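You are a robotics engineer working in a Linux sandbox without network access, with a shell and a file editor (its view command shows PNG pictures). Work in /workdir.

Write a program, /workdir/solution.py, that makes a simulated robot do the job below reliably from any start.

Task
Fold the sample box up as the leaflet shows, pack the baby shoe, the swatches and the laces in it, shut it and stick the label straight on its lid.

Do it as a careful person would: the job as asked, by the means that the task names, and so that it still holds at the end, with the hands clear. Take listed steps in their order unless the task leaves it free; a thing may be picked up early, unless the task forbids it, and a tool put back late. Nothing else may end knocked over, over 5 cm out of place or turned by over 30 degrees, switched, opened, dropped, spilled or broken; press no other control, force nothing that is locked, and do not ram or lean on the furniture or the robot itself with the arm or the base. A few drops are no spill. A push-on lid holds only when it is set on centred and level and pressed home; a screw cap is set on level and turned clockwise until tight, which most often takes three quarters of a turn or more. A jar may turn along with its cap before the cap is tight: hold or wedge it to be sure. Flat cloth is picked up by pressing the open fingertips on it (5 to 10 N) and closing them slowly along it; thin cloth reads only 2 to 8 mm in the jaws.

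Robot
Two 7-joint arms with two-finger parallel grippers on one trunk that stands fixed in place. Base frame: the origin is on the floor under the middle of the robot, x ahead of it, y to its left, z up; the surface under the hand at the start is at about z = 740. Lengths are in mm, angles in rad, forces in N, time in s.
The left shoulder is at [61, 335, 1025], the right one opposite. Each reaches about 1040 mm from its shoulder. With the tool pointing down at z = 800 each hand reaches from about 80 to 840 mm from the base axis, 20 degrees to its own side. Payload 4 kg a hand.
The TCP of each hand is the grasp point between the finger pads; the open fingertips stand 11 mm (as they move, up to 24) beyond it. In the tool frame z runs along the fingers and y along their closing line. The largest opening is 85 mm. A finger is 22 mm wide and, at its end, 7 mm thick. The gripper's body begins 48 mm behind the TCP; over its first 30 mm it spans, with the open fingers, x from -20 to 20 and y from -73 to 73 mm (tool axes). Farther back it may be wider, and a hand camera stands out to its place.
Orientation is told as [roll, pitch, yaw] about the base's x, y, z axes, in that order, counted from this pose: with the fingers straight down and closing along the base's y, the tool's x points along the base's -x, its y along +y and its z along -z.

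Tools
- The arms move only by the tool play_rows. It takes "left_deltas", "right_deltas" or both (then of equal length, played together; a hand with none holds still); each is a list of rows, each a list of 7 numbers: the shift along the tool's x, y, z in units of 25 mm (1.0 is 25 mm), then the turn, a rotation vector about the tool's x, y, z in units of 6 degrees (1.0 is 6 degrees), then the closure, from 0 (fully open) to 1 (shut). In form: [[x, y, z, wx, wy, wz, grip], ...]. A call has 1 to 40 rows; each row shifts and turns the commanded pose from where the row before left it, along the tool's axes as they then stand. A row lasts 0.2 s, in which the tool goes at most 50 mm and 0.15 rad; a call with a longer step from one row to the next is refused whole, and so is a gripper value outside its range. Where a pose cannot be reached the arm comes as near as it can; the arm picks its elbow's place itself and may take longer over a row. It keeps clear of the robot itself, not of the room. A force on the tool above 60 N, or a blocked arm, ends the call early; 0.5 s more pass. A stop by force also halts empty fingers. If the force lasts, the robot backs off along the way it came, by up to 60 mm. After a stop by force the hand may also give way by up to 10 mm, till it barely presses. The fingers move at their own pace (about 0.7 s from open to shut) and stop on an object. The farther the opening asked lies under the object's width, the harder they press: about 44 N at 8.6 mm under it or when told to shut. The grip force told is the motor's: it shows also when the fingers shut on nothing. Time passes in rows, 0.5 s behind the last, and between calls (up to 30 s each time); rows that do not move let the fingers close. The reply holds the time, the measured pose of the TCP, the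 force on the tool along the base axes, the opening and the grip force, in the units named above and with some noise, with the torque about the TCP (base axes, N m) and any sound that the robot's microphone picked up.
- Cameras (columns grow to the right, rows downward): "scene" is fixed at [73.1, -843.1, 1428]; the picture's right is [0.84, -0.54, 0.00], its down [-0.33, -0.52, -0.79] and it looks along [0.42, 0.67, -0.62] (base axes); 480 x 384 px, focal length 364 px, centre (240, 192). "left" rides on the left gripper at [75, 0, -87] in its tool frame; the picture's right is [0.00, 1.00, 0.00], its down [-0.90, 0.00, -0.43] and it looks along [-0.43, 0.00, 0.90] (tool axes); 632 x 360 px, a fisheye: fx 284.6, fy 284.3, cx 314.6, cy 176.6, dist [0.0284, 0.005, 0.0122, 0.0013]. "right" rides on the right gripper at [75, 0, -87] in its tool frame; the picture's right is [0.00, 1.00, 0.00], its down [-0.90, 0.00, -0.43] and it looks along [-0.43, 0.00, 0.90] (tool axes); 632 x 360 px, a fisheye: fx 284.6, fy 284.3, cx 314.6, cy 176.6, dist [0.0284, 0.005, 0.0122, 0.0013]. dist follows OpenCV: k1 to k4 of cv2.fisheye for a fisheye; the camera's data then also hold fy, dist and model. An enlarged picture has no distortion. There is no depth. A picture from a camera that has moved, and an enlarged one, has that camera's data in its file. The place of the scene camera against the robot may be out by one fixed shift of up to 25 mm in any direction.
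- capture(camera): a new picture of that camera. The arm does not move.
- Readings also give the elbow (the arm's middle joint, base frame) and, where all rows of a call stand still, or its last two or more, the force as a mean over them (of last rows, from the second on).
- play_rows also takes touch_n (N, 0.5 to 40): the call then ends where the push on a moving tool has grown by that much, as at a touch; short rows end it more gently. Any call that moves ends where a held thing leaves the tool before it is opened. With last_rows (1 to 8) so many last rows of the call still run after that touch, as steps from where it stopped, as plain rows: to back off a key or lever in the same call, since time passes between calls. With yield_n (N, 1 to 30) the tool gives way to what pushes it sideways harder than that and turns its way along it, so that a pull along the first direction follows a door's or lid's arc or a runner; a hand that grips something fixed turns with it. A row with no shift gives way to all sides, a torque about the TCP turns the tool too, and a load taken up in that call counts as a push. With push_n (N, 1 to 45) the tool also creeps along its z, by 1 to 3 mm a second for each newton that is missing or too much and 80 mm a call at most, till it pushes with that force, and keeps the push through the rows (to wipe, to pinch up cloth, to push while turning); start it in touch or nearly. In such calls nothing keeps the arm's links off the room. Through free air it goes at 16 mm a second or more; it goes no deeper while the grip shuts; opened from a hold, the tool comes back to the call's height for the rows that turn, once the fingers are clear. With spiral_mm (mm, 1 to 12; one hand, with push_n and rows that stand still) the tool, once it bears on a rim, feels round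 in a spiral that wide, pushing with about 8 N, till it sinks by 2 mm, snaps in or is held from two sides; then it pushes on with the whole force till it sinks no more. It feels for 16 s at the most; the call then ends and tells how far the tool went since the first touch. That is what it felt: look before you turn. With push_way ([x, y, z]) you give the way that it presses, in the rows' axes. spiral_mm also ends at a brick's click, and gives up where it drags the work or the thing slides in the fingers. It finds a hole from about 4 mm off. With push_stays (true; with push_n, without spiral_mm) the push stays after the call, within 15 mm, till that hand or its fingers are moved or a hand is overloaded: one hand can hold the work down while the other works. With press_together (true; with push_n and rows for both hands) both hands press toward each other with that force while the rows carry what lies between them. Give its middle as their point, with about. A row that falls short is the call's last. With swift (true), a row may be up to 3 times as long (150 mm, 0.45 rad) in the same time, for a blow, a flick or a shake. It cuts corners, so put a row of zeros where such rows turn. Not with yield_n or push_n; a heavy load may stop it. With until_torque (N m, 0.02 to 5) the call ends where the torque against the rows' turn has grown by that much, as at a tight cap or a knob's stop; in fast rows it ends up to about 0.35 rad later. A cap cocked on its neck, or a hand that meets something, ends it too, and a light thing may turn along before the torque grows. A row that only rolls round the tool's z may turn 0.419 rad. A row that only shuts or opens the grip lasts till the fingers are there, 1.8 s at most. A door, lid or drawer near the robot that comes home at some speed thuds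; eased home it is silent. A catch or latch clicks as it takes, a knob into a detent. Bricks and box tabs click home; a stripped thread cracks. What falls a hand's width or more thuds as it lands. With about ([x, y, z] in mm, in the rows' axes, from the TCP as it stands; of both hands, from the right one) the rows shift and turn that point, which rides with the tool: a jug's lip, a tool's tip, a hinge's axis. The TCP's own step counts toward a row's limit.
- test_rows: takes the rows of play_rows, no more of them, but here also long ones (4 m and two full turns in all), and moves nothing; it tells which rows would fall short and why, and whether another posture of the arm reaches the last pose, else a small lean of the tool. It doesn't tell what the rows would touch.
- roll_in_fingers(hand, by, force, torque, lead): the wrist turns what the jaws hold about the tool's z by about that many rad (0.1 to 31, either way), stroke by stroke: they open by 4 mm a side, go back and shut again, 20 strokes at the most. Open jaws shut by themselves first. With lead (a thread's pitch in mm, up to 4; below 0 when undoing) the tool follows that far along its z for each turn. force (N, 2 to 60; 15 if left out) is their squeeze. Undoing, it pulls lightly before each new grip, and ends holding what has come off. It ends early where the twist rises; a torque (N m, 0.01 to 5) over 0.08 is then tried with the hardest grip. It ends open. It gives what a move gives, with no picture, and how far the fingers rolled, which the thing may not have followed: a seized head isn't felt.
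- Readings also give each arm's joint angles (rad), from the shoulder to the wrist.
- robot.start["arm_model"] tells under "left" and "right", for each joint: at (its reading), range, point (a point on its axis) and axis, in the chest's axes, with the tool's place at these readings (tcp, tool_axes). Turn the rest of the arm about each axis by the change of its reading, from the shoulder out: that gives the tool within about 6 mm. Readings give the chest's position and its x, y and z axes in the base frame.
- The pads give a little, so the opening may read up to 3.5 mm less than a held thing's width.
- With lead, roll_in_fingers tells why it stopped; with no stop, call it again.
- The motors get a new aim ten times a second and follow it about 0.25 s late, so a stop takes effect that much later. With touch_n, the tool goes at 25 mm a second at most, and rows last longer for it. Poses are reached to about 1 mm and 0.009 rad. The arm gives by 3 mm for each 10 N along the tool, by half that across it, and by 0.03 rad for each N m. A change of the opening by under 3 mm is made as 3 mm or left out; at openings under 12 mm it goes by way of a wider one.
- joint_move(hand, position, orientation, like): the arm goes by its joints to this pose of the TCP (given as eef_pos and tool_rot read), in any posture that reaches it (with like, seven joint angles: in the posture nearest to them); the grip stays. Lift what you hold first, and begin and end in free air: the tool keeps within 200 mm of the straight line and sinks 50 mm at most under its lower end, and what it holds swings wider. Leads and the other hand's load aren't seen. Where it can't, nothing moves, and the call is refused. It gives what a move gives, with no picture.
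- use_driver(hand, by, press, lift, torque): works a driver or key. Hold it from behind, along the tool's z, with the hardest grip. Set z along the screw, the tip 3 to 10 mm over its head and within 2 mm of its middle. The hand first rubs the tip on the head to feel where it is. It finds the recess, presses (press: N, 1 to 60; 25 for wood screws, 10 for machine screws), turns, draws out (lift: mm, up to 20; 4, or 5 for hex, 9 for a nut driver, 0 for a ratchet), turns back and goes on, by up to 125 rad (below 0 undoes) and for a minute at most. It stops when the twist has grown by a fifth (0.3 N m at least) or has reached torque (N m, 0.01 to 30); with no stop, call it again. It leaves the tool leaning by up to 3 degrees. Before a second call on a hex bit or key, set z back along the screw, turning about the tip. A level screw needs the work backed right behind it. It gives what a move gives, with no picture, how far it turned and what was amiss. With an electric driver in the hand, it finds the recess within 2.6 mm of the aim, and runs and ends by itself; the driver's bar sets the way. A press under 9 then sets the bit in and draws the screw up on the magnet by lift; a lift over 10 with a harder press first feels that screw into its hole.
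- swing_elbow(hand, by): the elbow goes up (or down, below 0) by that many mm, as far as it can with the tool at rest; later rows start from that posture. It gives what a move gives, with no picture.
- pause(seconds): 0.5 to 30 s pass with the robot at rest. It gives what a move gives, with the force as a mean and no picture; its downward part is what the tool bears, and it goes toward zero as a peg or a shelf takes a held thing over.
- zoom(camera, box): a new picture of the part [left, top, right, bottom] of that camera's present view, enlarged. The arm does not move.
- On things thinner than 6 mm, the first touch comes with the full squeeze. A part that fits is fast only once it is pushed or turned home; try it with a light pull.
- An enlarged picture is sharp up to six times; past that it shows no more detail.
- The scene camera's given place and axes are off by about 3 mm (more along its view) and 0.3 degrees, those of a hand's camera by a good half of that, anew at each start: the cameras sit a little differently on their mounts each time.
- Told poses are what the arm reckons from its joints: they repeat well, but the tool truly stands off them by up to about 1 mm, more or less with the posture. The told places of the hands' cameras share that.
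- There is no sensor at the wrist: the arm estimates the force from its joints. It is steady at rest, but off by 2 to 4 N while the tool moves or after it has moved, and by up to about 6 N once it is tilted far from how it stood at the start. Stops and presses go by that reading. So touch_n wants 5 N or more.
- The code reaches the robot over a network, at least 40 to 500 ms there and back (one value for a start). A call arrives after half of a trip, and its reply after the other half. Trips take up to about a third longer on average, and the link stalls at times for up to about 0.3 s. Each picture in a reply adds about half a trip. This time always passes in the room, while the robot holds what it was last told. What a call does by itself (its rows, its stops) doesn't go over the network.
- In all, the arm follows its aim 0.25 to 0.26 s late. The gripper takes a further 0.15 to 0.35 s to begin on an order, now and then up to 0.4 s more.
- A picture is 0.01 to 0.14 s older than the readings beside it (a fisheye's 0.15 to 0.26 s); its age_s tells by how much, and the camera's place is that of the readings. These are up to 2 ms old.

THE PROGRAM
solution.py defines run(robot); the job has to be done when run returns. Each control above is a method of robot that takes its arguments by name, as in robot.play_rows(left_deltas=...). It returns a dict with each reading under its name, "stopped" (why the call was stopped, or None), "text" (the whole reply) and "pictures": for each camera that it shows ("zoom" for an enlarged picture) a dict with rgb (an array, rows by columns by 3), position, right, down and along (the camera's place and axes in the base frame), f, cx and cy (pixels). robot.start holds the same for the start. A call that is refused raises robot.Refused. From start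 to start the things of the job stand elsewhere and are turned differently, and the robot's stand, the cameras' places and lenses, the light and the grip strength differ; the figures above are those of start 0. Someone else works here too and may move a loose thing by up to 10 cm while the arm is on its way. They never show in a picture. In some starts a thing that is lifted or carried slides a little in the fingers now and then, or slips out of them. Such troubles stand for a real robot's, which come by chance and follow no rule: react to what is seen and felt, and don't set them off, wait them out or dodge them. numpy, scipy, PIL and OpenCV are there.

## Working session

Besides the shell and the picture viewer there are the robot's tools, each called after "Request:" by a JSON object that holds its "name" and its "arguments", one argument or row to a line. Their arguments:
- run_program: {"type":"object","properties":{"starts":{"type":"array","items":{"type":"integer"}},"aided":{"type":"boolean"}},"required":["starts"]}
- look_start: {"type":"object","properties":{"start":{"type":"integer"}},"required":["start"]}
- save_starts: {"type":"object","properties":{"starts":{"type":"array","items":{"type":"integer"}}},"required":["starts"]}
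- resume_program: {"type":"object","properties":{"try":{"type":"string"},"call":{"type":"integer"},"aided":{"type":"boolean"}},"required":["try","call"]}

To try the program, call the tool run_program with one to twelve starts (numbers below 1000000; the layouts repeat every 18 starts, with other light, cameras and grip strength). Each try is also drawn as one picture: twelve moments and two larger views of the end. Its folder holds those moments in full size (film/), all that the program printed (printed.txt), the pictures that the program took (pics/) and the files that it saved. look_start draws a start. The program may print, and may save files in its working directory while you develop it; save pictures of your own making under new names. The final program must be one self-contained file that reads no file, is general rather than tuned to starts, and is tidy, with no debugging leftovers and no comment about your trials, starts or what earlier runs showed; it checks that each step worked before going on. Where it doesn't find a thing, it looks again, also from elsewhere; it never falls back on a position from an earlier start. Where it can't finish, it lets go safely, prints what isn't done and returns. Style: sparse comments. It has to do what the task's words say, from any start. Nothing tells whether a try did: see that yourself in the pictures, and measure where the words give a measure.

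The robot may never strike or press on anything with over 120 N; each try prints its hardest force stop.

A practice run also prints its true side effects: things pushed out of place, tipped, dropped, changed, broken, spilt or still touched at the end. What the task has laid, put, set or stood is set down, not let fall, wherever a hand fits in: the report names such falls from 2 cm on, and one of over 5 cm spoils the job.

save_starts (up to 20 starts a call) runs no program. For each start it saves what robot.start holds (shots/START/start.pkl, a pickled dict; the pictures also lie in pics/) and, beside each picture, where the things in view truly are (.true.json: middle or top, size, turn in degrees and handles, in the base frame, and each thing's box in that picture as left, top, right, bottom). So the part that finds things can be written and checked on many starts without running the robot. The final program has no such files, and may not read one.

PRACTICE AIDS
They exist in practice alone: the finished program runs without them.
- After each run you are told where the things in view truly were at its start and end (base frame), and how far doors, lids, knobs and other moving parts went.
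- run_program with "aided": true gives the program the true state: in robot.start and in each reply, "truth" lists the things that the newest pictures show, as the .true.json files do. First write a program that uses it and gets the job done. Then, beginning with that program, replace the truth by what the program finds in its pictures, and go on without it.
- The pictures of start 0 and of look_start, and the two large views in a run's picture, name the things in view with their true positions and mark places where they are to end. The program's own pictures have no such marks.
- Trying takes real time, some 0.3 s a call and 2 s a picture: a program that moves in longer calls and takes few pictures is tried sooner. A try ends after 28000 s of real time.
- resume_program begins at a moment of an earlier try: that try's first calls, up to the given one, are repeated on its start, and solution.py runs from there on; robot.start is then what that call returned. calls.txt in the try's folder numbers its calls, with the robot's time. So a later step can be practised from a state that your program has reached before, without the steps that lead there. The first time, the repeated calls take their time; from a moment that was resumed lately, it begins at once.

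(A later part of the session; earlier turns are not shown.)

```bash
cd /workdir; cat src/a_core.py
```

```text
"""Folds the sample box, packs the baby shoe, the swatches and the laces, shuts it and labels it.

Lengths are in mm, angles in degrees and forces in N. In the frame of the box, u points from the front wall to
the lid's hinge, v to the left and w up from the table.
"""
import math
import re

import cv2
import numpy as np
from scipy.optimize import least_squares
from scipy.spatial.transform import Rotation as Rot

TABLE = 740.0
CARD = 2.8
LID = 68.6
L, R = 1, -1
NAME = {L: 'left', R: 'right'}
DOWN = np.diag([-1.0, 1.0, -1.0])


class Trouble(Exception):
    pass


class Bump(Trouble):
    pass


# ---------------------------------------------------------------- geometry
def V(*a):
    return np.array(a, float)


def unit(v):
    return np.asarray(v, float) / np.linalg.norm(v)


def cs(deg):
    return V(math.cos(math.radians(deg)), math.sin(math.radians(deg)))


def turn(axis, deg):
    return cv2.Rodrigues(np.asarray(axis, float) * math.radians(deg))[0]


def rz(deg):
    return turn((0, 0, 1), deg)


def rotvec(M):
    return np.degrees(Rot.from_matrix(M).as_rotvec())


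def wrap(deg, period=360.0):
    return (deg + period / 2) % period - period / 2


def span(a, b, step):
    """Even steps from a to b, without a."""
    return np.linspace(a, b, int(np.linalg.norm(b - a) / step) + 2)[1:]


def rect(u0, u1, v0, v1):
    return V((u0, v0), (u1, v0), (u1, v1), (u0, v1))


def mirrored(half):
    return V(*[(u, -v) for u, v in half], *half[::-1])


# A hand pose is [x, y, z, yaw, lean_x, lean_y, gap]: the point between the fingertips, the turn about the tool's
# axis, the way the wrist leans from the vertical, and the opening.
def tcp(q):
    M = tool_axes(q)
    return q[:3] - M[:, 2] * tip_length(q[6]), M


def tip_length(gap):
    return float(np.interp(gap, [0, 21, 42, 64, 85], [23.8, 23.5, 21.6, 17.6, 10.8]))


def tool_axes(q):
    return turn((-q[5], q[4], 0), 1) @ rz(q[3]) @ DOWN


def posed(tip, M, gap, near):
    """The hand pose with the tool axes M, its yaw counted nearest to `near`."""
    up = -M[:, 2]
    side = np.hypot(*up[:2])
    lean = up[:2] / max(side, 1e-9) * math.degrees(math.atan2(side, up[2]))
    flat = turn((-lean[1], lean[0], 0), -1) @ M @ DOWN
    return V(*tip, near + wrap(math.degrees(math.atan2(flat[1, 0], flat[0, 0])) - near), *lean, gap)


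def shifted(q, d=(0, 0, 0), gap=None):
    q = q.copy()
    q[:3] += d
    if gap is not None:
        q[6] = gap
    return q


def raised(q, dz, gap=None):
    return shifted(q, (0, 0, dz), gap)


def at_least(q, w):
    return raised(q, max(0, TABLE + w - q[2]))


def backed(q, d, gap=None):
    return shifted(q, -tool_axes(q)[:, 2] * d, gap)


def turned(q, deg):
    return V(*q[:3], q[3] + deg, *(rz(deg)[:2, :2] @ q[4:6]), q[6])


def shoulder(h):
    return V(60, h * 332, 1025)


def wrist(h, q):
    """The way from the shoulder to the wrist."""
    return backed(q, 333)[:3] - shoulder(h)


def reach(h, q):
    return np.linalg.norm(wrist(h, q))


class Frame:
    """A place on the table. Hand poses are written for the left side (s = L) and mirrored for the right."""

    def __init__(self, x, y, yaw, z=TABLE):
        self.o, self.yaw, self.M = V(x, y, z), yaw, rz(yaw)

    def at(self, *p):
        return self.o + self.M @ V(*p)

    def local(self, p):
        return (np.asarray(p) - self.o) @ self.M

    def moved(self, du, dv, yaw=0.0, dw=0.0):
        return Frame(*self.at(du, dv, 0)[:2], self.yaw + yaw, self.o[2] + dw)

    def toward(self, F, share):
        return Frame(*(self.o + (F.o - self.o) * share)[:2], self.yaw + (F.yaw - self.yaw) * share)

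    def near(self, F, mm, deg, period=360.0):
        return np.linalg.norm(F.o - self.o) < mm and abs(wrap(F.yaw - self.yaw, period)) < deg

    def tilted(self, lift, pitch):
        """The same frame lifted, with its far end raised about the front crease."""
        F = self.moved(0, 0)
        F.M = self.M @ turn((0, -1, 0), pitch)
        F.o = self.at(-64, 0, lift) + F.M @ V(64, 0, 0)
        return F

    def pose(self, s, u, v, w, yaw=0.0, lu=0.0, lv=0.0, gap=0.0):
        return V(*self.at(u, s * v, w), self.yaw + s * yaw, *(self.M @ V(lu, s * lv, 0))[:2], gap)

    def grip(self, s, tip, up, camera, gap, yaw):
        """The hand pose with the wrist toward `up` and the camera on the side `camera`."""
        m = V(1, s, 1)
        z, x = -self.M @ (unit(up) * m), self.M @ (unit(camera) * m)
        return posed(self.at(*(tip * m)), np.column_stack([x, np.cross(z, x), z]), gap, self.yaw + s * yaw)


def aside(h, yaw, gap=0.0):
    """A waiting pose at the hand's own side."""
    return Frame(0, 0, 0).pose(h, 505, 330, 220, yaw, 0, 45, gap)


# ---------------------------------------------------------------- arms
class Arms:
    def __init__(self, robot):
        self.robot, self.last = robot, robot.start
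        self.cast = {h: colour_cast(self.last['pictures'][NAME[h]]) for h in NAME}
        self.mount = dict.fromkeys(NAME, np.zeros(6))
        self.clicks = self.strain = 0
        self.aim = {}
        for h in NAME:
            roll = math.degrees(self.read(h, 'joint angles')[6])
            self.aim[h] = V(0, 0, 0, h * (150 - roll), 0, 0, self.width(h) if self.width(h) > 4 else 0)
            self.settle(h)

    def read(self, h, key):
        return self.last[NAME[h] + '_' + key]

    def force(self, h):
        return V(*self.read(h, 'wrist_force'))

    def width(self, h):
        return min(85.0, self.read(h, 'gripper_width'))

    def holds(self, h):
        return self.aim[h][6] == 0 and self.width(h) > 1.5

    def pose(self, h):
        M = Rot.from_euler('xyz', self.read(h, 'tool_rot')).as_matrix() @ DOWN
        gap = self.aim[h][6]
        return posed(V(*self.read(h, 'eef_pos')) + M[:, 2] * tip_length(gap), M, gap, self.aim[h][3])

    def settle(self, h):
        self.aim[h] = self.pose(h)

    @staticmethod
    def steps(a, b, speed, spin):
        n = 1
        while True:
            ends = [tcp(a + (b - a) * i / n) for i in range(n + 1)]
            need = max(max(np.linalg.norm(q - p) / speed, np.linalg.norm(rotvec(M.T @ N)) / spin)
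                       for (p, M), (q, N) in zip(ends, ends[1:]))
            if need <= 1.001 and abs(b[3] - a[3]) < 90 * n:
                return n
            n = max(n + 1, math.ceil(n * need - 0.01))

    def rows(self, h, way, counts):
        """Each row with the pose at which it ends."""
        q, out = self.aim[h], []
        p, M = tcp(q)
        for goal, n in zip(way, counts):
            for i in range(1, n + 1):
                mid = q + (goal - q) * i / n
                p1, M1 = tcp(mid)
                row = [*(p1 - p) @ M / 25, *rotvec(M.T @ M1) / 6, 1 - goal[6] / 85]
                out.append(([float(x) for x in row], mid))
                p, M = p1, M1
            q = goal
        return out

    def go(self, ways, speed=40.0, spin=8.0, wait=0, abreast=False, **options):
        """Moves the hands through their poses at `speed` mm and `spin` degrees a row; False after a touch or a loss."""
        counts = {h: [self.steps(a, b, speed, spin) for a, b in zip([self.aim[h], *way], way)] for h, way in ways.items()}
        if abreast:
            counts = dict.fromkeys(ways, np.max(list(counts.values()), 0))
        rows = {h: self.rows(h, way, counts[h]) for h, way in ways.items()}
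        n = max(map(len, rows.values())) + wait
        for r in rows.values():
            r += [([0.0] * 6 + r[-1][0][6:], r[-1][1])] * (n - len(r))
        held = [h for h in ways if self.holds(h)]
        for i in range(0, n, 40):
            self.last = self.robot.play_rows(**{NAME[h] + '_deltas': [x[0] for x in r[i:i + 40]] for h, r in rows.items()}, **options)
            self.clicks += ' '.join(re.findall('heard:.*', self.last['text'])).count('click')
            trace(self)
            why = self.last['stopped'] or ''.join(re.findall(r'\w+ hand out of reach.*', self.last['text'])[:1])
            if why:
                return self.recover(why, {h: r[i:] for h, r in rows.items()}, held, options)
            for h, r in rows.items():
                self.aim[h] = r[min(n, i + 40) - 1][1]
        self.strain = 0
        return True

    def recover(self, why, rows, held, options):
        """Takes up the poses after a call that ended early, and goes on where nothing was hit or lost."""
        row = re.search(r'row (\d+)', why)
        done, culprit = int(row.group(1)) - 1 if row else 0, L if 'left hand' in why else R
        rest = {h: [shifted(q, gap=85 * (1 - x[6])) for x, q in rows[h][done:]] if h in rows else [self.aim[h]] for h in NAME}
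        for h, way in rest.items():
            self.aim[h] = way[0]
        for h in NAME if self.last['stopped'] else [culprit]:
            self.settle(h)
        if 'as was asked' in why:
            return False
        if 'left the tool' in why:
            if culprit in held and self.aim[culprit][6] == 0:
                self.pause(1)
                if not self.holds(culprit):
                    return False
        elif 'out of reach' in why and self.strain < 6:
            self.lift_elbow(culprit, 30)
            self.strain += 1
            if self.strain > 1 and len(rest[culprit]) == 1 and np.linalg.norm((rest[culprit][0] - self.aim[culprit])[:3]) < 20:
                self.strain = 0
                return True
            rest = {h: way[min(self.strain, len(way) - 1):] for h, way in rest.items()}
        else:
            raise Bump(why)
        return self.go(rest, 46, 8.5, **options)

    def slant(self, h):
        """How far the elbow stands beside its highest place."""
        return (self.read(h, 'elbow') - shoulder(h)) @ unit(np.cross((0, 0, h), wrist(h, self.aim[h])))

    def lift_elbow(self, h, slack):
        before = math.inf
        while slack < abs(self.slant(h)) < before - 10:
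            before = abs(self.slant(h))
            self.last = self.robot.swing_elbow(hand=NAME[h], by=300)
            note('elbow', NAME[h], before, self.slant(h), np.degrees(self.read(h, 'joint angles')).round(), self.last['text'].split('\n')[0][:150])

    def unwind(self, h):
        """Brings an empty arm whose shoulder or wrist stands the other way round into its usual posture."""
        joints = np.degrees(self.read(h, 'joint angles'))
        if max(abs(joints[[0, 2]])) > 120 or joints[5] < 0:
            q = V(390, h * 330, 1080, h * 150, 0, 0, self.aim[h][6])
            self.travel({h: q}, 290)
            p, M = tcp(q)
            try:
                self.last = self.robot.joint_move(hand=NAME[h], position=p.tolist(), like=[0, 0.1, 0, 1.5, 0, 1.5, 0],
                                                  orientation=Rot.from_matrix(M @ DOWN).as_euler('xyz').tolist())
            except self.robot.Refused as why:
                note('refused', why)
                return
            note('unwound', joints.round(), np.degrees(self.read(h, 'joint angles')).round())
            self.settle(h)

    def move(self, h, *way, **options):
        return self.go({h: way}, **options)

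    def travel(self, goals, w):
        """Up, across at the height w or more, and down to the goals in free air."""
        self.go({h: [at_least(self.aim[h], w), at_least(q, w), q] for h, q in goals.items()}, 45, 8.4)
        for h in goals:
            if not self.holds(-h):
                self.lift_elbow(h, 110)
            self.settle(h)

    def jaws(self, h, gap):
        """Sets the opening while the hand stays where it is."""
        self.move(h, backed(self.aim[h], tip_length(self.aim[h][6]) - tip_length(gap), gap), wait=2)

    def shut(self, h, q):
        self.move(h, shifted(q, gap=0), wait=3)
        return self.holds(h)

    def bear(self, h, n):
        """Lowers or lifts the hand till it bears down with the force n."""
        for _ in range(3):
            more = n - self.force(h)[2]
            if abs(more) < 3:
                break
            self.move(h, raised(self.aim[h], -np.clip(0.5 * more, -10, 8)), speed=5)

    def press(self, h, q, n, sideways=(0, 0, 0)):
        self.move(h, q, pushing(h, q, V(*sideways) + (0, 0, -n)), speed=7)

    def pause(self, seconds):
        self.last = self.robot.pause(seconds=seconds)

    def look(self, *hands):
        self.pause(0.5)
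        return [View(seen(self.robot.capture(camera=NAME[h]))['pictures'][NAME[h]], h, self.cast[h], self.mount[h]) for h in hands]


def pushing(h, q, force):
    """The aim at which the springy arm holds its fingertip at q with that force."""
    r, z = V(q[0] - 60, q[1] - h * 330, 0) / 1000, V(0, 0, 1)
    side = np.cross(z, r)
    give = np.diag([0.7, 0.7, 0.3 + 1.05 * r @ r]) + 0.9 * np.outer(side, side) + 0.48 * (np.outer(r, z) + np.outer(z, r))
    return shifted(q, give @ np.asarray(force, float))
```

```bash
cd /workdir; cat src/d_fold.py
```

```text
# ---------------------------------------------------------------- folding the front and the back wall
class Crease:
    """Fingertip poses in the plane across a crease; e points from the crease out along the flat flap."""

    def __init__(self, B, s, at, e, yaw):
        self.B, self.s, self.at, self.e, self.yaw = B, s, V(*at), V(*e), yaw
        self.out = B.M @ V(e[0], s * e[1], 0)

    def tip(self, x, w, gap=0.0):
        return self.B.pose(self.s, *(self.at + self.e * x), w, self.yaw, gap=gap)

    def corner(self, a, r):
        """The fingertip's corner on the edge of a flap that is r long and raised by a."""
        c, sn = cs(a)
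        return self.tip(r * c + 1.4 * sn + 6.5, 1.4 + r * sn - 1.4 * c)

    def vector(self, a, radial, along):
        c, sn = cs(a)
        return self.out * (radial * c - along * sn) + V(0, 0, radial * sn + along * c)


def peel(A, C, length, squeeze, lift, end):
    """Pushes on a flap's edge from the table and takes it up along its arc by friction."""
    h = C.s
    for extra in range(3):
        down = pushing(h, C.corner(0, length + 7 + 3 * extra), (0, 0, -4 - 2 * extra))
        A.move(h, raised(down, 9), down, down, pushing(h, C.corner(0, length), C.vector(0, -squeeze(0), -3 - extra)), speed=6)
        off = (A.pose(h) - C.corner(0, length))[:3]
        log(A, 'push %.1f' % (off @ C.out), [h, -h], C.B)
        if off[2] < 1.6:
            break
        A.move(h, raised(A.pose(h), 8))
    length += np.clip(off @ C.out, -6, 4)
    angles = [0, *span(0, 20, 5.1), 20, *span(20, end, 8.5)]
    A.move(h, *(pushing(h, C.corner(a, length), C.vector(a, -squeeze(a), lift * min(1, a / 14) - 0.5)) for a in angles))
    log(A, 'peeled', [h], C.B)


def front_grip(B, a, gap=0.0, r=43.0, out=0.0):
    """The right hand's pinch on the front wall, raised by a."""
    c, s = cs(a)
    return B.grip(R, V(-64 - r * c - out * s, 50, 1.4 + r * s - out * c), V(-c, 0, s), (0, -1, 0), gap, 90)


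def lid_grip(B, a, gap=0.0, bend=0.0):
    """The left hand's pinch on the lid from its side, with the back wall raised by a."""
    wall, e, v = V(cs(a)[0], 0, cs(a)[1]), V(cs(a + bend)[0], 0, cs(a + bend)[1]), V(0, 1, 0)
    c, s = cs(80)
    return B.grip(L, V(64, 62, 1.4) + 68.3 * wall + 110 * e, c * e + s * v, c * v - s * e, gap, 270)


def raise_front(A, B):
    """Raises the front wall and takes hold of it; gives the blank's frame, or None where the fingers missed."""
    for _ in range(4):
        hold = B.pose(L, 10, -25, CARD + 2.8, 180, 14, 25)
        C = Crease(B, R, (-64, 30), (-1, 0), 90)
        A.travel({L: raised(hold, 50), R: raised(C.corner(0, 74.5), 55)}, 80)
        views = A.look(L, R)
        F = spot_blank(views) if min(len(edge_marks(v, B, FLAT, 6)[0]) for v in views) < 25 else fit_edges(views, B, FLAT, 6)[0]
        note('blank', F, *(len(edge_marks(v, B, FLAT, 6)[0]) for v in views))
        if F is None:
            return None
        same, B = B.near(F, 8, 3), F
        if same:
            break
    hold = B.pose(L, 10, -25, CARD + 2.8, 180, 14, 25)
    C = Crease(B, R, (-64, 30), (-1, 0), 90)
    A.travel({L: raised(hold, 6), R: raised(C.corner(0, 74.5), 6)}, 0)
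    A.press(L, hold, 26, 6 * C.out)
    a = next((a for a in range(64, 86, 2) if reach(R, front_grip(B, a)) > 275), 86)
    for _ in range(3):
        peel(A, C, 67.5, lambda a: 13 - a / 14, 3.5, 82)
        A.pause(2)
        catch = front_grip(B, a, 80, 33, max(0, 68 * cs(a - 36)[1] - 34))
        A.move(R, C.tip(45, 80), backed(catch, 55), catch, speed=25)
        A.move(R, front_grip(B, a, 44, 38), speed=10, wait=1)
        caught = A.shut(R, front_grip(B, a))
        log(A, 'pinched %d' % a, [R], B)
        if caught:
            break
        A.move(R, backed(A.aim[R], 40), C.tip(81, 60), raised(C.corner(0, 74.5), 6))
    A.move(L, backed(hold, 60), aside(L, 220))
    return B if caught else None


def raise_back(A, B, D):
    """Lifts the blank by its front wall, creases both walls in the air and lands it at D; False where it was lost."""
    E = Frame(445, 0, 0)
    air = E.tilted(305, -16)
    a = 90 - np.hypot(*A.aim[R][4:6])
    A.go({R: [front_grip(B.tilted(150, 0), a), front_grip(B.toward(E, 0.7).tilted(240, 0), a - 12), front_grip(air, 25)],
          L: [backed(lid_grip(air, 0, 85), 100)]}, 35)
    air = E.tilted(305, -21)
    for a in (-2, -14, 10, -2):
        if not A.holds(R):
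            return False
        A.move(L, backed(lid_grip(air, a, 85), 90), lid_grip(air, a, 85), speed=30)
        A.move(L, lid_grip(air, a), speed=10, wait=3)
        log(A, 'lid', [R, L], E)
        if A.holds(L):
            break
        A.jaws(L, 85)
        A.move(L, backed(A.aim[L], 90))

    # Share of the way to D, lift, pitch, front wall, back wall, lid; then the rows to get there and the rest in seconds.
    now = (0, 305, -21, 20, a, 0)
    for *then, rows, rest in ((0, 130, 25, 143, 25, 0, 16, 10), (1, 70, 0, 90, 75, 0, 10, 0), (1, 0, 0, 80, 105, 0, 7, 0),
                              (1, 0, 0, 76, 138, -40, 8, 2), (1, 0, 0, 100, 90, -42, 8, 0), (1, 0, 0, 90, 88, -20, 3, 0)):
        if not (A.holds(L) and A.holds(R)):
            return False
        path = [(E.toward(D, t).tilted(lift, pitch), *angles) for t, lift, pitch, *angles in np.linspace(now, then, rows + 1)[1:]]
        A.go({R: [front_grip(F, f) for F, f, _, _ in path], L: [lid_grip(F, b, 0, lid) for F, _, b, lid in path]}, 35, abreast=True)
        log(A, 'carried', [R, L], D)
        if rest:
            A.pause(rest)
        now = then
    A.bear(L, 15)
    A.jaws(R, 30)
    A.move(R, backed(A.aim[R], 60))
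    return A.holds(L)


# ---------------------------------------------------------------- folding the sides
def find_box(A, h, B, shape, v=25.0):
    """Looks down on the box from its front, and again from other places till its shape shows."""
    for du, dv, dw in ((0, 0, 0), (-25, 30, 40), (-40, 90, 90), (-60, 0, 110)):
        A.travel({h: B.pose(h, -30 + du, v + dv, 175 + dw, gap=60)}, 140)
        view, = A.look(h)
        F = spot_shape(view, B, shape, 110 + dw)
        if F is not None and B.near(F, 25, 8):
            log(A, 'box', [], F)
            return F, view
        B = F or B
    if F is None:
        raise Trouble('the box does not look as it should')
    return F, view


def ear_pose(B, s, end, a):
    """The fingertip behind the front (-1) or the back (1) ear, turned in by a."""
    c, sn = cs(a)
    off = 1.4 + 11 * abs(c) + 6 * max(sn, 0)
    return B.pose(s, end * (66 - 46 * sn + off * c), 90 + 46 * c + off * sn, np.interp(a, (0, 150), (24, 14)),
                  0, -2 - 12 * end * min(a / 90, 1), 25)


def fold_ear(A, B, s, end):
    """Sweeps an ear right round, so that it springs back no farther than square."""
    behind = B.pose(s, 90 * end - 3, 139, 26, 8, -8 * end, 25)
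    A.move(s, backed(behind, 65), behind, *(ear_pose(B, s, end, a) for a in span(-10, 172, 20)), speed=30, wait=10)
    log(A, 'ear', [s], B)
    A.move(s, ear_pose(B, s, end, 130), ear_pose(B, s, end, 90), B.pose(s, end * 5, 120, 30, 0, -4 * end, 25),
           B.pose(s, 0, 160, 90, 0, 0, 25))


def erect_front(A, B):
    way = [B.pose(R, u, 55, w, 0, 0, 10) for u, w in ((-60, 110), (-110, 95), (-105, 45), (-74, 45), (-86, 45))]
    A.move(R, *way[:4], speed=30, wait=3)
    A.move(R, way[4], speed=5)
    A.move(R, way[1])


def hem_grip(B, s, outer, inner, gap=0.0):
    """The pinch on the inner wall, with the outer and the inner wall at these angles to the table."""
    hem = V(93.3, 1.4) + 68 * cs(outer) + 6.8 * cs(0.85 * outer + 0.15 * inner)
    return B.pose(s, 0, *(hem + 43 * cs(inner)), 0, 0, 90 - inner, gap)


def lift_side(A, B, s):
    """Creases the inner and the outer wall of a side and leaves them half raised."""
    C = Crease(B, s, (0, 168.1), (0, 1), 0)
    for _ in range(3):
        A.move(s, C.tip(73, 70), raised(C.corner(0, 73), 8))
        peel(A, C, 66, lambda a: 11 - a / 20, 2.5, 92)
        A.move(s, C.tip(45, 80), backed(hem_grip(B, s, 0, 64, 72), 45), hem_grip(B, s, 0, 64, 72), speed=25)
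        caught = A.shut(s, hem_grip(B, s, 0, 64))
        log(A, 'hem', [s], B)
        if caught:
            A.move(s, *(hem_grip(B, s, a, 64 + a / 2) for a in span(0, 76, 15)), speed=20)
            A.move(s, hem_grip(B, s, 45, 82), hem_grip(B, s, 45, 82, 40), backed(hem_grip(B, s, 45, 82, 40), 45), speed=20)
            log(A, 'let go', [s], B)
            return
        A.move(s, backed(A.aim[s], 45))
    raise Trouble('the %s side does not come up' % NAME[s])


def astride(B, s, v, w, lean, gap):
    """Jaws across the side wall, leaning outward by `lean`, and toward the robot to keep the hand off the lid."""
    (c, sn), up, front = cs(np.interp(lean, (0, 48), (20, 6))), V(0, *cs(90 - lean)), V(-1, 0, 0)
    return B.grip(s, V(28, v, w) + (11 * sn - 0.8) * up, c * up + sn * front, c * front - sn * up, gap, 0)


def straddle(B, s, outer, inner, d, lean, gap=None):
    """The inner fingertip on the inner wall, d from the hem, and the outer one against the outer wall."""
    c, sn = cs(lean)
    tip = V(93.3, 1.4) + 68 * cs(outer) + 6.8 * cs(outer + 10) + d * cs(inner) + 1.4 * cs(inner - 90)
    if gap is None:
        n = cs(outer - 90)
        gap = (2 - (tip - (93.3, 1.4)) @ n) / (V(c, -sn) @ n)
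    return astride(B, s, *(tip + gap / 2 * V(c, -sn)), lean, gap)


def roll_side(A, B, s):
    """Rolls the inner wall over the ears and presses its tabs into their slots."""
    P = lambda *poses: [straddle(B, s, *p) for p in poses]
    A.move(s, astride(B, s, 215, 130, 25, 40), astride(B, s, 205, 72, 42, 40))
    A.move(s, *P((40, 82, 34, 45, 40), (58, 104, 34, 45, 45), (74, 122, 38, 48, 55), (80, 138, 45, 48, 62)), speed=15)
    log(A, 'astride', [s], B)
    A.move(s, *P((83, 152, 45, 45), (84, 166, 44, 40), (84, 180, 42, 32), (85, 200, 41, 22), (86, 220, 40, 12)), speed=6, spin=4)
    log(A, 'level', [s], B)
    A.move(s, *P((88, 240, 40, 4), (90, 255, 42, 0)), speed=5, spin=4)
    log(A, 'down', [s], B)
    A.clicks = 0
    if A.force(s)[2] < 24:
        A.move(s, astride(B, s, 87.5, 15, 0, 15), speed=5)
        for _ in range(3):
            A.move(s, astride(B, s, 88, 3, 0, 15), speed=3)
            A.bear(s, 30)
            A.move(s, shifted(A.aim[s], 2 * s * B.M[:, 1], 0), wait=2)
            A.bear(s, 42)
            log(A, 'pressed', [s], B)
            A.jaws(s, 14)
            log(A, 'loose', [s], B)
            if A.clicks >= 2:
                break
    A.move(s, astride(B, s, 90, 40, 0, 14), speed=10)
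    A.jaws(s, 30)
    A.move(s, astride(B, s, 90, 100, 0, 30))


def fold_side(A, B, s):
    """Folds the ears and the double wall of one side while the other hand holds the box down."""
    B, _ = find_box(A, s, B, FLAP[s], 165)
    for end in (-1, 1):
        fold_ear(A, B, s, end)
    if s == R:
        erect_front(A, B)
        A.move(L, raised(lid_grip(B, 93, 0, -10), -8), speed=15)
        A.bear(L, 18)
        log(A, 'held', [L], B)
    B, _ = find_box(A, s, B, FLAP[s], 185)
    lift_side(A, B, s)
    for _ in range(3):
        roll_side(A, B, s)
        A.travel({s: B.pose(s, -20, 110, 175, gap=60)}, 110)
        view, = A.look(s)
        outside = share(view, 'card', B, [(u, s * v, 45) for u in range(-40, 21, 10) for v in (108, 114, 120)])
        log(A, 'outside %.2f clicks %d' % (outside, A.clicks), [], B)
        if outside < 0.3:
            return B
    raise Trouble('the %s side does not lock' % NAME[s])


def hold_wall(A, B, h):
    """Takes a finished side wall and holds the box down by it."""
    A.move(h, B.pose(h, -10, 90, 100, gap=34))
    A.move(h, B.pose(h, -10, 90, 48, gap=34), speed=20)
    if not A.shut(h, A.aim[h]):
        raise Trouble('the %s wall is not between the fingers' % NAME[h])
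    A.bear(h, 20)
    log(A, 'wall held', [R, L], B)


def slide_box(A, B, W, h):
    """Slides the box from B to W by the wall that the hand holds, and lets go of it."""
    A.move(-h, lane(B, -h, 0, 60))
    A.bear(h, 2)
    A.move(h, W.pose(h, *(B.local(A.aim[h][:3]) * (1, h, 1))), speed=20, spin=4)
    A.jaws(h, 34)
    A.move(h, raised(A.aim[h], 70))
    return W


def lean_lid(A, B):
    """The left hand bends the lid back, out of the hands' way, and lets go of it."""
    A.settle(L) if abs(A.force(L)[2]) < 6 else A.bear(L, 0)
    A.move(L, *(lid_grip(B, 88, 0, b) for b in (-20, -35, -50)), speed=20, wait=8)
    A.move(L, lid_grip(B, 88, 0, -25), lid_grip(B, 88, 50, -25), backed(lid_grip(B, 88, 50, -25), 100))
    A.move(L, B.pose(L, 20, 220, 200, 150, 0, 30, 60))


def fold_box(A, table):
    for _ in range(3):
        B = table.survey(A)
        D = table.folding_place()
        B = raise_front(A, B)
        if B is not None and raise_back(A, B, D):
            break
        let_go(A)
    else:
        raise Trouble('the front and the back wall do not come up')
    B = fold_side(A, D, R)
    hold_wall(A, B, R)
    lean_lid(A, B)
    B = fold_side(A, B, L)
    return slide_box(A, B, table.packing_place(B), R)
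```

```bash
cd /workdir; cat src/b_see.py src/c_plan.py
```

```text
# ---------------------------------------------------------------- seeing
def ramp(x, a, b):
    return np.clip((x - a) / (b - a), 0, 1).astype(np.float32)


def smooth(pic):
    return cv2.GaussianBlur(np.asarray(pic['rgb'], np.float32), (0, 0), 0.6) + 4


def colour_cast(pic):
    """How a camera shows grey: the coolest of the colours that are common in the bright parts of a picture."""
    rgb = smooth(pic)
    rgb = rgb[rgb.min(2) > 0.6 * np.percentile(rgb.min(2), 90)]
    warm, steps = np.log(rgb[:, 0] / rgb[:, 2]), np.arange(-0.45, 0.7, 0.01)
    count = V(*[(abs(warm - x) < 0.03).sum() for x in steps])
    grey = np.median(rgb[abs(warm - steps[np.argmax(count > 0.3 * count.max())] - 0.03) < 0.06], 0)
    return grey / grey[1]


class View:
    """A hand camera's picture, balanced against the grey of the room, with a soft mask for each colour."""

    def __init__(self, pic, hand, cast, mount=np.zeros(6)):
        self.hand = hand
        self.told = {k: np.array(v) if isinstance(v, (list, tuple)) else v for k, v in pic.items() if k != 'rgb'}
        self.remount(mount)
        rgb = smooth(pic) / cast
        hi, lo = rgb.max(2), rgb.min(2)
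        grey = (hi - lo < 0.15 * hi) & (hi > np.percentile(hi, 45))
        r, g, b = (rgb / (np.median(rgb[grey], 0) if grey.sum() > 500 else hi.mean())).transpose(2, 0, 1)
        warm, rosy = np.log(r / b), np.log(r / g)
        self.warm, self.light = warm.astype(np.float32), g.astype(np.float32)
        lit = ramp(g, 0.08, 0.14)
        self.mask = {
            'card': ramp(warm, 0.08, 0.32) * ramp(rosy - 0.55 * warm, 0.04, 0) * ramp(g, 0.15, 0.25),
            'pale': ramp(abs(warm), 0.32, 0.08) * ramp(g, 0.42, 0.58),
            'gold': ramp(warm, 0.05, 0.3),
            'red': ramp(rosy, 0.2, 0.4) * ramp(rosy - 0.76 * warm, -0.02, 0.04) * lit,
            'blue': ramp(-warm, 0.35, 0.6) * lit,
            'brown': ramp(warm, 0.12, 0.28) * ramp(rosy - 0.44 * warm, -0.02, 0.03) * ramp(rosy - 0.85 * warm, 0.03, -0.03) * ramp(g, 0.85, 0.7) * lit,
            'slate': ramp(-warm, 0.02, 0.1) * ramp(-warm, 0.6, 0.45) * ramp(g, 0.75, 0.6) * lit,
        }

    def remount(self, mount):
        """Corrects the camera's place by a shift (mm) and a turn (degrees) in its own axes."""
        axes = np.column_stack([self.told[k] for k in ('right', 'down', 'along')])
        self.at, self.axes = self.told['position'] + axes @ mount[:3], axes @ turn(mount[3:], 1)

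    def pixel(self, P):
        c, (x, y, z) = self.told, np.moveaxis((np.asarray(P, float) - self.at) @ self.axes, -1, 0)
        r = np.maximum(np.hypot(x, y), 1e-9)
        t = np.minimum(np.arctan2(r, z), 1.5)
        s = t * np.polyval([*c['dist'][::-1], 1], t * t) / r
        return np.stack([c['cx'] + c['f'] * x * s, c['cy'] + c['fy'] * y * s], -1)

    @staticmethod
    def sample(image, uv):
        uv = (uv - 0.5).astype(np.float32)
        return cv2.remap(image, uv[..., 0], uv[..., 1], cv2.INTER_LINEAR)

    def plan(self, image, F, w, cells, cell):
        """The image as it lies on the level w above the table, in a square round the frame F."""
        g = np.arange(-cells, cells + 1) * cell
        return self.sample(image, self.pixel(F.o + np.dstack(np.broadcast_arrays(g[:, None], g, w)) @ F.M.T))


def stencil(polygon, rim, yaw, cell, n):
    """Weights that average over a polygon, or over a rim that wide round it."""
    fine = np.zeros((4 * n, 4 * n), np.uint8)
    points = (polygon @ rz(yaw)[:2, :2].T)[:, ::-1] * 4 / cell + 2 * n - 0.5
    cv2.fillPoly(fine, [np.round(points * 16).astype(np.int32)], 255, shift=4)
    if rim:
        fine = 255 * ((cv2.distanceTransform(255 - fine, cv2.DIST_L2, 3) < 1 + 4 * rim / cell) & (fine == 0)).astype(np.uint8)
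    k = cv2.resize(fine, (n, n), interpolation=cv2.INTER_AREA).astype(np.float32)
    return k / k.sum()


def search(views, look, F, reach, yaws, cell, allowed=None):
    """Score and frame of the best fit within `reach` of F; a look lists patches (colour, level, polygon, rim, weight)."""
    half = math.ceil(max(np.linalg.norm(p[2], axis=1).max() + p[3] for p in look) / cell)
    m = round(reach / cell)
    plans = {key: np.max([v.plan(v.mask[key[0]], F, key[1], m + half, cell) for v in views], 0) for key in {p[:2] for p in look}}
    g = np.arange(-m, m + 1) * cell
    places = F.o[:2] + np.dstack(np.broadcast_arrays(g[:, None], g)) @ F.M[:2, :2].T
    barred = 0 if allowed is None else 9.0 * ~allowed(places)
    best = (-9, F)
    for yaw in yaws:
        score = -barred
        for key, plan in plans.items():
            k = sum(p[4] * stencil(p[2], p[3], yaw, cell, 2 * half + 1) for p in look if p[:2] == key)
            score = score + cv2.matchTemplate(plan, k.astype(np.float32), cv2.TM_CCORR)
        i = np.unravel_index(score.argmax(), score.shape)
        if score[i] > best[0]:
            best = (float(score[i]), Frame(*places[i], wrap(F.yaw + yaw), F.o[2]))
    return best


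def edge_marks(view, F, shape, reach):
    """Where the edges of a shape show: points of the model, and their normals and places in the picture."""
    edges, inner, outer = shape
    P, T = [], []
    eye = F.local(view.at)[:2]
    for a, b, low, high in edges:
        t = unit(b - a)
        for d in np.arange(3, np.linalg.norm(b - a) - 2.9, 4.0):
            P.append(V(*(a + t * d), low if (eye - a) @ V(t[1], -t[0]) > 0 else high))
            T.append(V(*t, 0))
    P, T = np.array(P), np.array(T)
    world = F.o + P @ F.M.T
    uv = view.pixel(world)
    along = view.pixel(world + T @ F.M.T) - uv
    out = view.pixel(world + np.cross(T, (0, 0, 1)) @ F.M.T) - uv
    normal = along[:, ::-1] * (1, -1) / np.maximum(np.linalg.norm(along, axis=1), 1e-9)[:, None]
    scale = (normal * out).sum(1)
    normal *= np.sign(scale)[:, None]
    steps = np.arange(-30, 30.1, 0.5)
    line = uv[:, None] + normal[:, None] * steps[:, None]
    inside, outside = (view.sample(view.mask[name], line) for name in (inner, outer))
    k = np.r_[np.ones(6), np.zeros(9)][None].astype(np.float32) / 6
    fit = np.minimum(cv2.filter2D(inside, -1, k), cv2.filter2D(outside, -1, k[:, ::-1]))
    drop = cv2.filter2D(inside - outside, -1, V([1, 1, 1, 0, -1, -1, -1]) / 6)
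    worth = (fit > 0.6) * drop * (abs(steps) < np.clip(reach * abs(scale), 2, 24)[:, None])
    i = np.clip(worth.argmax(1), 6, len(steps) - 7)
    good = (worth.max(1) > 0.2) & (abs(scale) > 0.25)
    rows, near = np.arange(len(i))[:, None], i[:, None] + np.arange(-5, 6)
    signal = view.sample(view.warm if 'card' in (inner, outer) else view.light, line)[rows, near]
    slope = np.maximum(np.gradient(signal, axis=1) * np.sign(signal[:, -1:] - signal[:, :1]), 0) ** 2 + 1e-9
    shift = (slope * steps[near]).sum(1) / slope.sum(1) - 0.3 * (inner == 'card')
    return P[good], normal[good], (uv + normal * shift[:, None])[good]


def misfit(view, F, marks):
    P, normal, uv = marks
    return ((view.pixel(F.o + P @ F.M.T) - uv) * normal).sum(1)


def fit_edges(views, F, shape, reach=10.0):
    """The frame near F whose edges lie on those seen, and how unsure it is at the worst (mm or degrees)."""
    for r in (reach, max(reach / 3, 3), 2):
        marks = [edge_marks(v, F, shape, r) for v in views]
        errors = lambda d: np.concatenate([misfit(v, F.moved(*d), m) for v, m in zip(views, marks)] + [d * (0.02, 0.02, 0.04)])
        fit = least_squares(errors, np.zeros(3), loss='cauchy', f_scale=max(0.6, r / 5))
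        F = F.moved(*fit.x)
    return F, 2 * np.sqrt(np.diag(np.linalg.inv(fit.jac.T @ fit.jac + 1e-6 * np.eye(3))).max())


def fit_mounts(views, F):
    """How each camera sits on its hand, from views of the flat blank at F."""
    spread = np.r_[([1.7] * 3 + [0.17] * 3 + [1.0] * 3) * 2, 50, 50, 20, [0.3] * 3 * len(views)]
    x = np.zeros(len(spread))

    def place(x):
        for i, v in enumerate(views):
            own = x[:9] if v.hand == L else x[9:18]
            v.remount(own[:6])
            v.at = v.at + own[6:] + x[21 + 3 * i:24 + 3 * i]
        return F.moved(*x[18:21])

    def errors(x):
        G = place(x)
        return np.concatenate([0.6 * soft * np.arctan(misfit(v, G, m) / soft) for v, m in zip(views, marks)] + [x / spread])

    for reach, soft in ((10, 3), (4, 1.3), (2, 1)):
        G = place(x)
        marks = [edge_marks(v, G, FLAT, reach) for v in views]
        x = least_squares(errors, x, max_nfev=12).x
    return {L: x[:6], R: x[9:15]}


def table_edge(views, limit):
    """The x of the table's near edge: the last step from dark to light short of `limit`."""
    rise = []
    for v in views:
        light, card = (v.plan(image, Frame(300, 0, 0), 0, 100, 4)[50:150] for image in (v.light, v.mask['card']))
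        step = np.log(np.maximum(light[2:], 0.05) / np.maximum(light[:-2], 0.05))
        rise.append(np.clip(step, 0, 0.3) * (light[2:] > 0.6) * (card[2:] + card[:-2] < 0.5))
    x = 104 + 4 * np.arange(98)
    strength = np.sort(rise, 0)[-2:].min(0).mean(1) * (x < limit)
    return float(x[strength > 0.6 * strength.max()].max() if strength.max() > 0.08 else limit)


def sides(polygon, low, high, keep=lambda u, v: True):
    """Those edges of an upright prism whose middles `keep` lets through."""
    return [(a, b, low, high) for a, b in zip(polygon, np.roll(polygon, -1, 0)) if keep(*(a + b) / 2)]


def blob(colour, w, polygon, rim, weight=1.0):
    return [(colour, w, polygon, 0, weight), (colour, w, polygon, rim, -weight)]


BLANK = mirrored([(-131.5, 12), (-131, 86), (-127.5, 97), (-126.5, 124), (-113, 148.5), (-72, 148.5), (-65, 147), (-64, 160),
                  (-60, 164), (-57.5, 232), (-48, 235), (-26, 235), (-20, 232.8), (20, 232.8), (26, 235), (48, 235), (57.5, 232),
                  (60, 164), (64, 160), (65, 147), (72, 148.5), (113, 148.5), (126.5, 124), (128, 94), (134, 86), (142, 103),
                  (162, 124), (186, 140), (228, 140), (247, 85), (258, 76), (298, 76), (311, 69), (316.5, 56)])
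SHOE = mirrored([(-62, 6), (-55, 15), (-42, 19), (-15, 18), (10, 21), (30, 25), (46, 20), (57, 10), (61, 3)])
OUTLINE = {'baby shoe': SHOE, 'swatches': rect(-33, 33, -21, 21), 'laces': rect(-38, 38, -12, 12), 'boot': 2.04 * SHOE,
           'label': rect(-46, 96, -60, 60), 'leaflet': rect(-64, 270, -230, 230)}
HEIGHT = {'baby shoe': 44, 'swatches': 17, 'laces': 18, 'boot': 70, 'label': 75, 'leaflet': 0}

# A shape is its edges, the colour inside and the colour outside.
FRONT = sides(rect(-65.4, 0, -88, 88), 0, 69, lambda u, v: u < -60)
FLAT = (sides(BLANK, 0, CARD), 'card', 'pale')
FLAP = {s: (sides(BLANK, 0, CARD, lambda u, v: s * v > 161) + FRONT, 'card', 'pale') for s in NAME}
TRAY = (sides(rect(-62, 30, -94.7, 94.7), 0, 70, lambda u, v: abs(v) > 90) + FRONT, 'card', 'pale')
SHUT = (sides(rect(-65.4, 65.4, -94.7, 94.7), 0, 70), 'card', 'pale')
ON_FEEDER = (sides(rect(-12, 46, -50, 50), 75, 75, lambda u, v: u > 0), 'pale', 'slate')
ON_LID = (sides(rect(-46, 46, -50, 50), LID, LID), 'pale', 'card')
LAID = (sides(rect(-46, 46, -50, 50), LID + 1, LID + 1, lambda u, v: u > v), 'pale', 'card')

# For each thing: its look, the turns that it may have, the grid of the search and the least score.
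LOOKS = {
    'baby shoe': (blob('red', 20, SHOE, 10, 1.5) + [('red', 30, rect(-50, -25, -7, 7), 0, -0.2)], range(0, 360, 10), 4, 0.42),
    'swatches': (blob('brown', 17, rect(-33, 2.5, -21, 21), 7, 0.8) + blob('gold', 17, rect(6.5, 11.5, -2.5, 2.5), 3, 0.3)
                 + [('pale', 17, rect(4, 33, -21, 21), 0, 0.2), ('red', 17, OUTLINE['swatches'], 0, -1),
                    ('card', 17, rect(-33, 2.5, -21, 21), 0, -0.5)], range(0, 360, 10), 3, 0.55),
    'laces': ([('blue', 12, rect(16, 37, -10, 10), 0, 0.5), ('blue', 12, rect(-37, -16, -10, 10), 0, 0.5),
               ('blue', 12, rect(-13, 13, -9, 9), 0, -0.6), ('blue', 12, rect(-37, 37, -11, 11), 7, -1.2)], range(0, 180, 10), 3, 0.5),
    'boot': (blob('blue', 25, OUTLINE['boot'], 15, 1.3), range(0, 360, 15), 8, 0.5),
    'label': ([('slate', 75, rect(46, 94, -58, 58), 0, 0.5), ('slate', 75, rect(-14, 46, 50, 58), 0, 0.15),
               ('slate', 75, rect(-14, 46, -58, -50), 0, 0.15), ('slate', 75, rect(-46, 46, -50, 50), 0, -0.6),
               ('pale', 75, rect(-46, 46, -50, 50), 0, 0.25), ('slate', 75, OUTLINE['label'], 20, -0.3)], range(-66, 67, 6), 4, 0.55),
}


def spot(views, name, near=None, allowed=None):
    """The frame of a thing, near a place or anywhere on the table; None where no view shows it."""
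    look, yaws, cell, least = LOOKS[name]
    F, radius = (Frame(520, 0, 0), 600) if near is None else (near.moved(0, 0, -near.yaw), 130)
    (score, F), view = max(((search([v], look, F, radius, yaws, cell, allowed), v) for v in views), key=lambda r: r[0][0])
    score, F = search([view], look, F, 8, [a + b for a in range(-10, 11, 2) for b in (0, 180)[:1 + (max(yaws) > 180)]], 1)
    note('spot', name, score, F)
    return F if score > least else None


def spot_blank(views):
    score, F = search(views, blob('card', 2, BLANK, 25), Frame(450, 0, 0), 280, range(-60, 61, 3), 5)
    note('spot', 'blank', score, F)
    return fit_edges(views, F, FLAT, 14)[0] if score > 0.45 else None


def spot_shape(view, F, shape, radius=110, least=0.4):
    """The frame near F at which a view shows the edges of a shape, or None."""
    eye, look = F.local(view.at)[:2], []
    edges = [e for e in shape[0] if np.linalg.norm(e[1] - e[0]) > 15]
    whole = sum(np.linalg.norm(b - a) for a, b, _, _ in edges)
    for a, b, low, high in edges:
        out = unit(b - a)[::-1] * (1, -1)
        w, share = low if (eye - a) @ out > 0 else high, np.linalg.norm(b - a) / whole
        look += [(shape[1], w, V(a, b, b + k * 9 * out, a + k * 9 * out), 0, -k * share) for k in (-1, 1)]
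    turns = max(6, radius // 18)
    score, F = search([view], look, F, radius, range(-3 * turns, 3 * turns + 1, 3), 3)
    F, unsure = fit_edges([view], F, shape, 7)
    note('spot', 'shape %.1f' % unsure, score, F)
    return F if score > least and unsure < 4 else None


def share(view, colour, F, points):
    """How much of a colour a view shows at these points of a frame."""
    return float(view.sample(view.mask[colour], view.pixel(F.o + np.array(points, float) @ F.M.T)[None]).mean())


# ---------------------------------------------------------------- finding things and choosing places
# Zones round the box (u from, u to, |v| up to) that each thing has to stay out of.
LOW, TALL = [(-66, 66, 238), (-15, 15, 268)], [(-115, 115, 240), (-30, 30, 303)]
FOLDING_ROOM = {'swatches': LOW, 'laces': LOW, 'leaflet': LOW, 'boot': TALL, 'label': TALL,
                'baby shoe': [(-66, 66, 238), (-25, 25, 283), (-112, 112, 190)]}
PACKING_ROOM = {**dict.fromkeys(('swatches', 'laces', 'baby shoe'), [(-130, 200, 160), (20, 170, 210)]),
                **dict.fromkeys(('boot', 'label'), [(-90, 160, 190)]), 'leaflet': [(-66, 130, 170)]}
OUTLOOKS = [(500, 310, 1060, 270), (460, 250, 1080, 90), (620, 270, 1060, 130), (380, 300, 1080, 220)]


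def outlook(A, i):
    """Views of the table from the i-th pair of high poses."""
    x, y, z, yaw = OUTLOOKS[i]
    A.travel({h: V(x, h * y, z, h * yaw, 0, 0, 85) for h in NAME}, 290)
    return A.look(L, R)


class Table:
    """The near edge of the table and the places at which the things were last seen."""

    def __init__(self):
        self.edge, self.things = 0.0, {}

    def within(self, places):
        return (places[..., 0] > self.edge - 10) & (places[..., 0] < self.edge + 600)

    def note(self, views):
        for name in LOOKS:
            F = spot(views, name, allowed=self.within)
            if F is not None:
                self.things[name] = F

    def seek(self, A, name):
        """Looks for a thing from one place after another."""
        for i in range(len(OUTLOOKS)):
            F = spot(outlook(A, i), name, allowed=self.within)
            if F is not None:
                self.things[name] = F
                return F
        raise Trouble('the %s cannot be found' % name)

    def survey(self, A):
        """Finds the flat blank, sets the cameras right by it and notes what lies round it."""
        views = [View(A.robot.start['pictures'][NAME[h]], h, A.cast[h]) for h in NAME]
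        for h in NAME:
            A.unwind(h)
        for i in range(len(OUTLOOKS)):
            views += outlook(A, i)
            B = spot_blank(views[-2:])
            if B is None:
                continue
            A.go({L: [B.pose(L, 50, 110, 230, 180, gap=85)], R: [B.pose(R, -20, 150, 230, 90, gap=85)]}, 45, 8.4)
            views += A.look(L, R)
            B = spot_blank(views[-2:])
            if B is None:
                continue
            alike = [v for v in views if len(edge_marks(v, B, FLAT, 8)[0]) > 110]
            if min(sum(v.hand == h for v in alike) for h in NAME) >= 2:
                break
        if B is None:
            raise Trouble('the flat box cannot be found')
        A.mount = fit_mounts(alike, B) if alike else A.mount
        for v in views:
            v.remount(A.mount[v.hand])
        B = fit_edges(views[-2:], B, FLAT, 5)[0]
        self.edge = table_edge(views, B.o[0] - 40)
        self.things['leaflet'] = Frame(self.edge + 470, -330, 0).tilted(0, 54)
        self.note(views[2:])
        for name in LOOKS:
            if name not in self.things and name != 'boot':
                self.seek(A, name)
        note('survey', len(alike), self.edge, B, *A.mount.values())
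        return B

    def best_place(self, room, poses, near=None):
        """The frame for the box that best keeps its zones clear of the things and the hand poses within reach."""
        places = V(*[(x, y, 0) for x in np.arange(max(self.edge + 85, 390), self.edge + 281, 10) for y in range(-150, 151, 10)])
        borders = {name: V(*[F.at(*p, 0) for a, b, _, _ in sides(OUTLINE[name], 0, 0) for p in span(a, b, 12)])
                   for name, F in self.things.items()}
        cost = (((places[:, :2] - (440, 0)) / (50, 60)) ** 2).sum(1)
        if near is not None:
            cost += np.linalg.norm((places - near.o)[:, :2], axis=1) / 15
        best = (math.inf,)
        for yaw in range(-30, 31, 3):
            clear = np.full(len(places), 30.0)
            for name, points in borders.items():
                u, v, _ = np.moveaxis((points - places[:, None]) @ rz(yaw), -1, 0)
                for a, b, side in room[name]:
                    clear = np.minimum(clear, np.maximum(np.maximum(a - u, u - b), abs(v) - side).min(1))
            arm = np.linalg.norm(V(*[wrist(h, q) for h, q in poses(Frame(0, 0, yaw))])[:, None] + places, axis=-1)
            total = (cost + 0.4 * abs(yaw) + np.interp(clear, (-100, 6, 30), (300, 0, -12))
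                     + np.interp(arm.min(0), (100, 262, 285), (400, 10, 0)) + np.interp(arm.max(0), (660, 700, 900), (0, 15, 400)))
            i = total.argmin()
            best = min(best, (total[i], *places[i, :2], yaw, clear[i], arm[:, i].min(), arm[:, i].max()))
        note('place', *best)
        return Frame(*best[1:4])

    def folding_place(self):
        def poses(B):
            return [(L, lid_grip(B, 88, 0, -50)), (R, front_grip(B, 76))] + [
                (s, q) for s in NAME for q in (astride(B, s, 205, 72, 42, 40), straddle(B, s, 80, 138, 45, 48), ear_pose(B, s, -1, 0))]

        return self.best_place(FOLDING_ROOM, poses)

    def packing_place(self, near):
        psi = label_angle(self.things['label'])

        def poses(B):
            return [(L, laying(label_place(B), psi, *p)) for p in LAYING] + [
                (h, q) for h in NAME for q in (top_grip(B, h, -24, 75), lane(B, h, 0, 60), wing_grip(B, h, 0, 100, 0, 44))] + [
                (L, backed(wing_grip(B, L, 66, -20, 7, 12), 70)), (R, side_view(B))]

        return self.best_place(PACKING_ROOM, poses, near)
```

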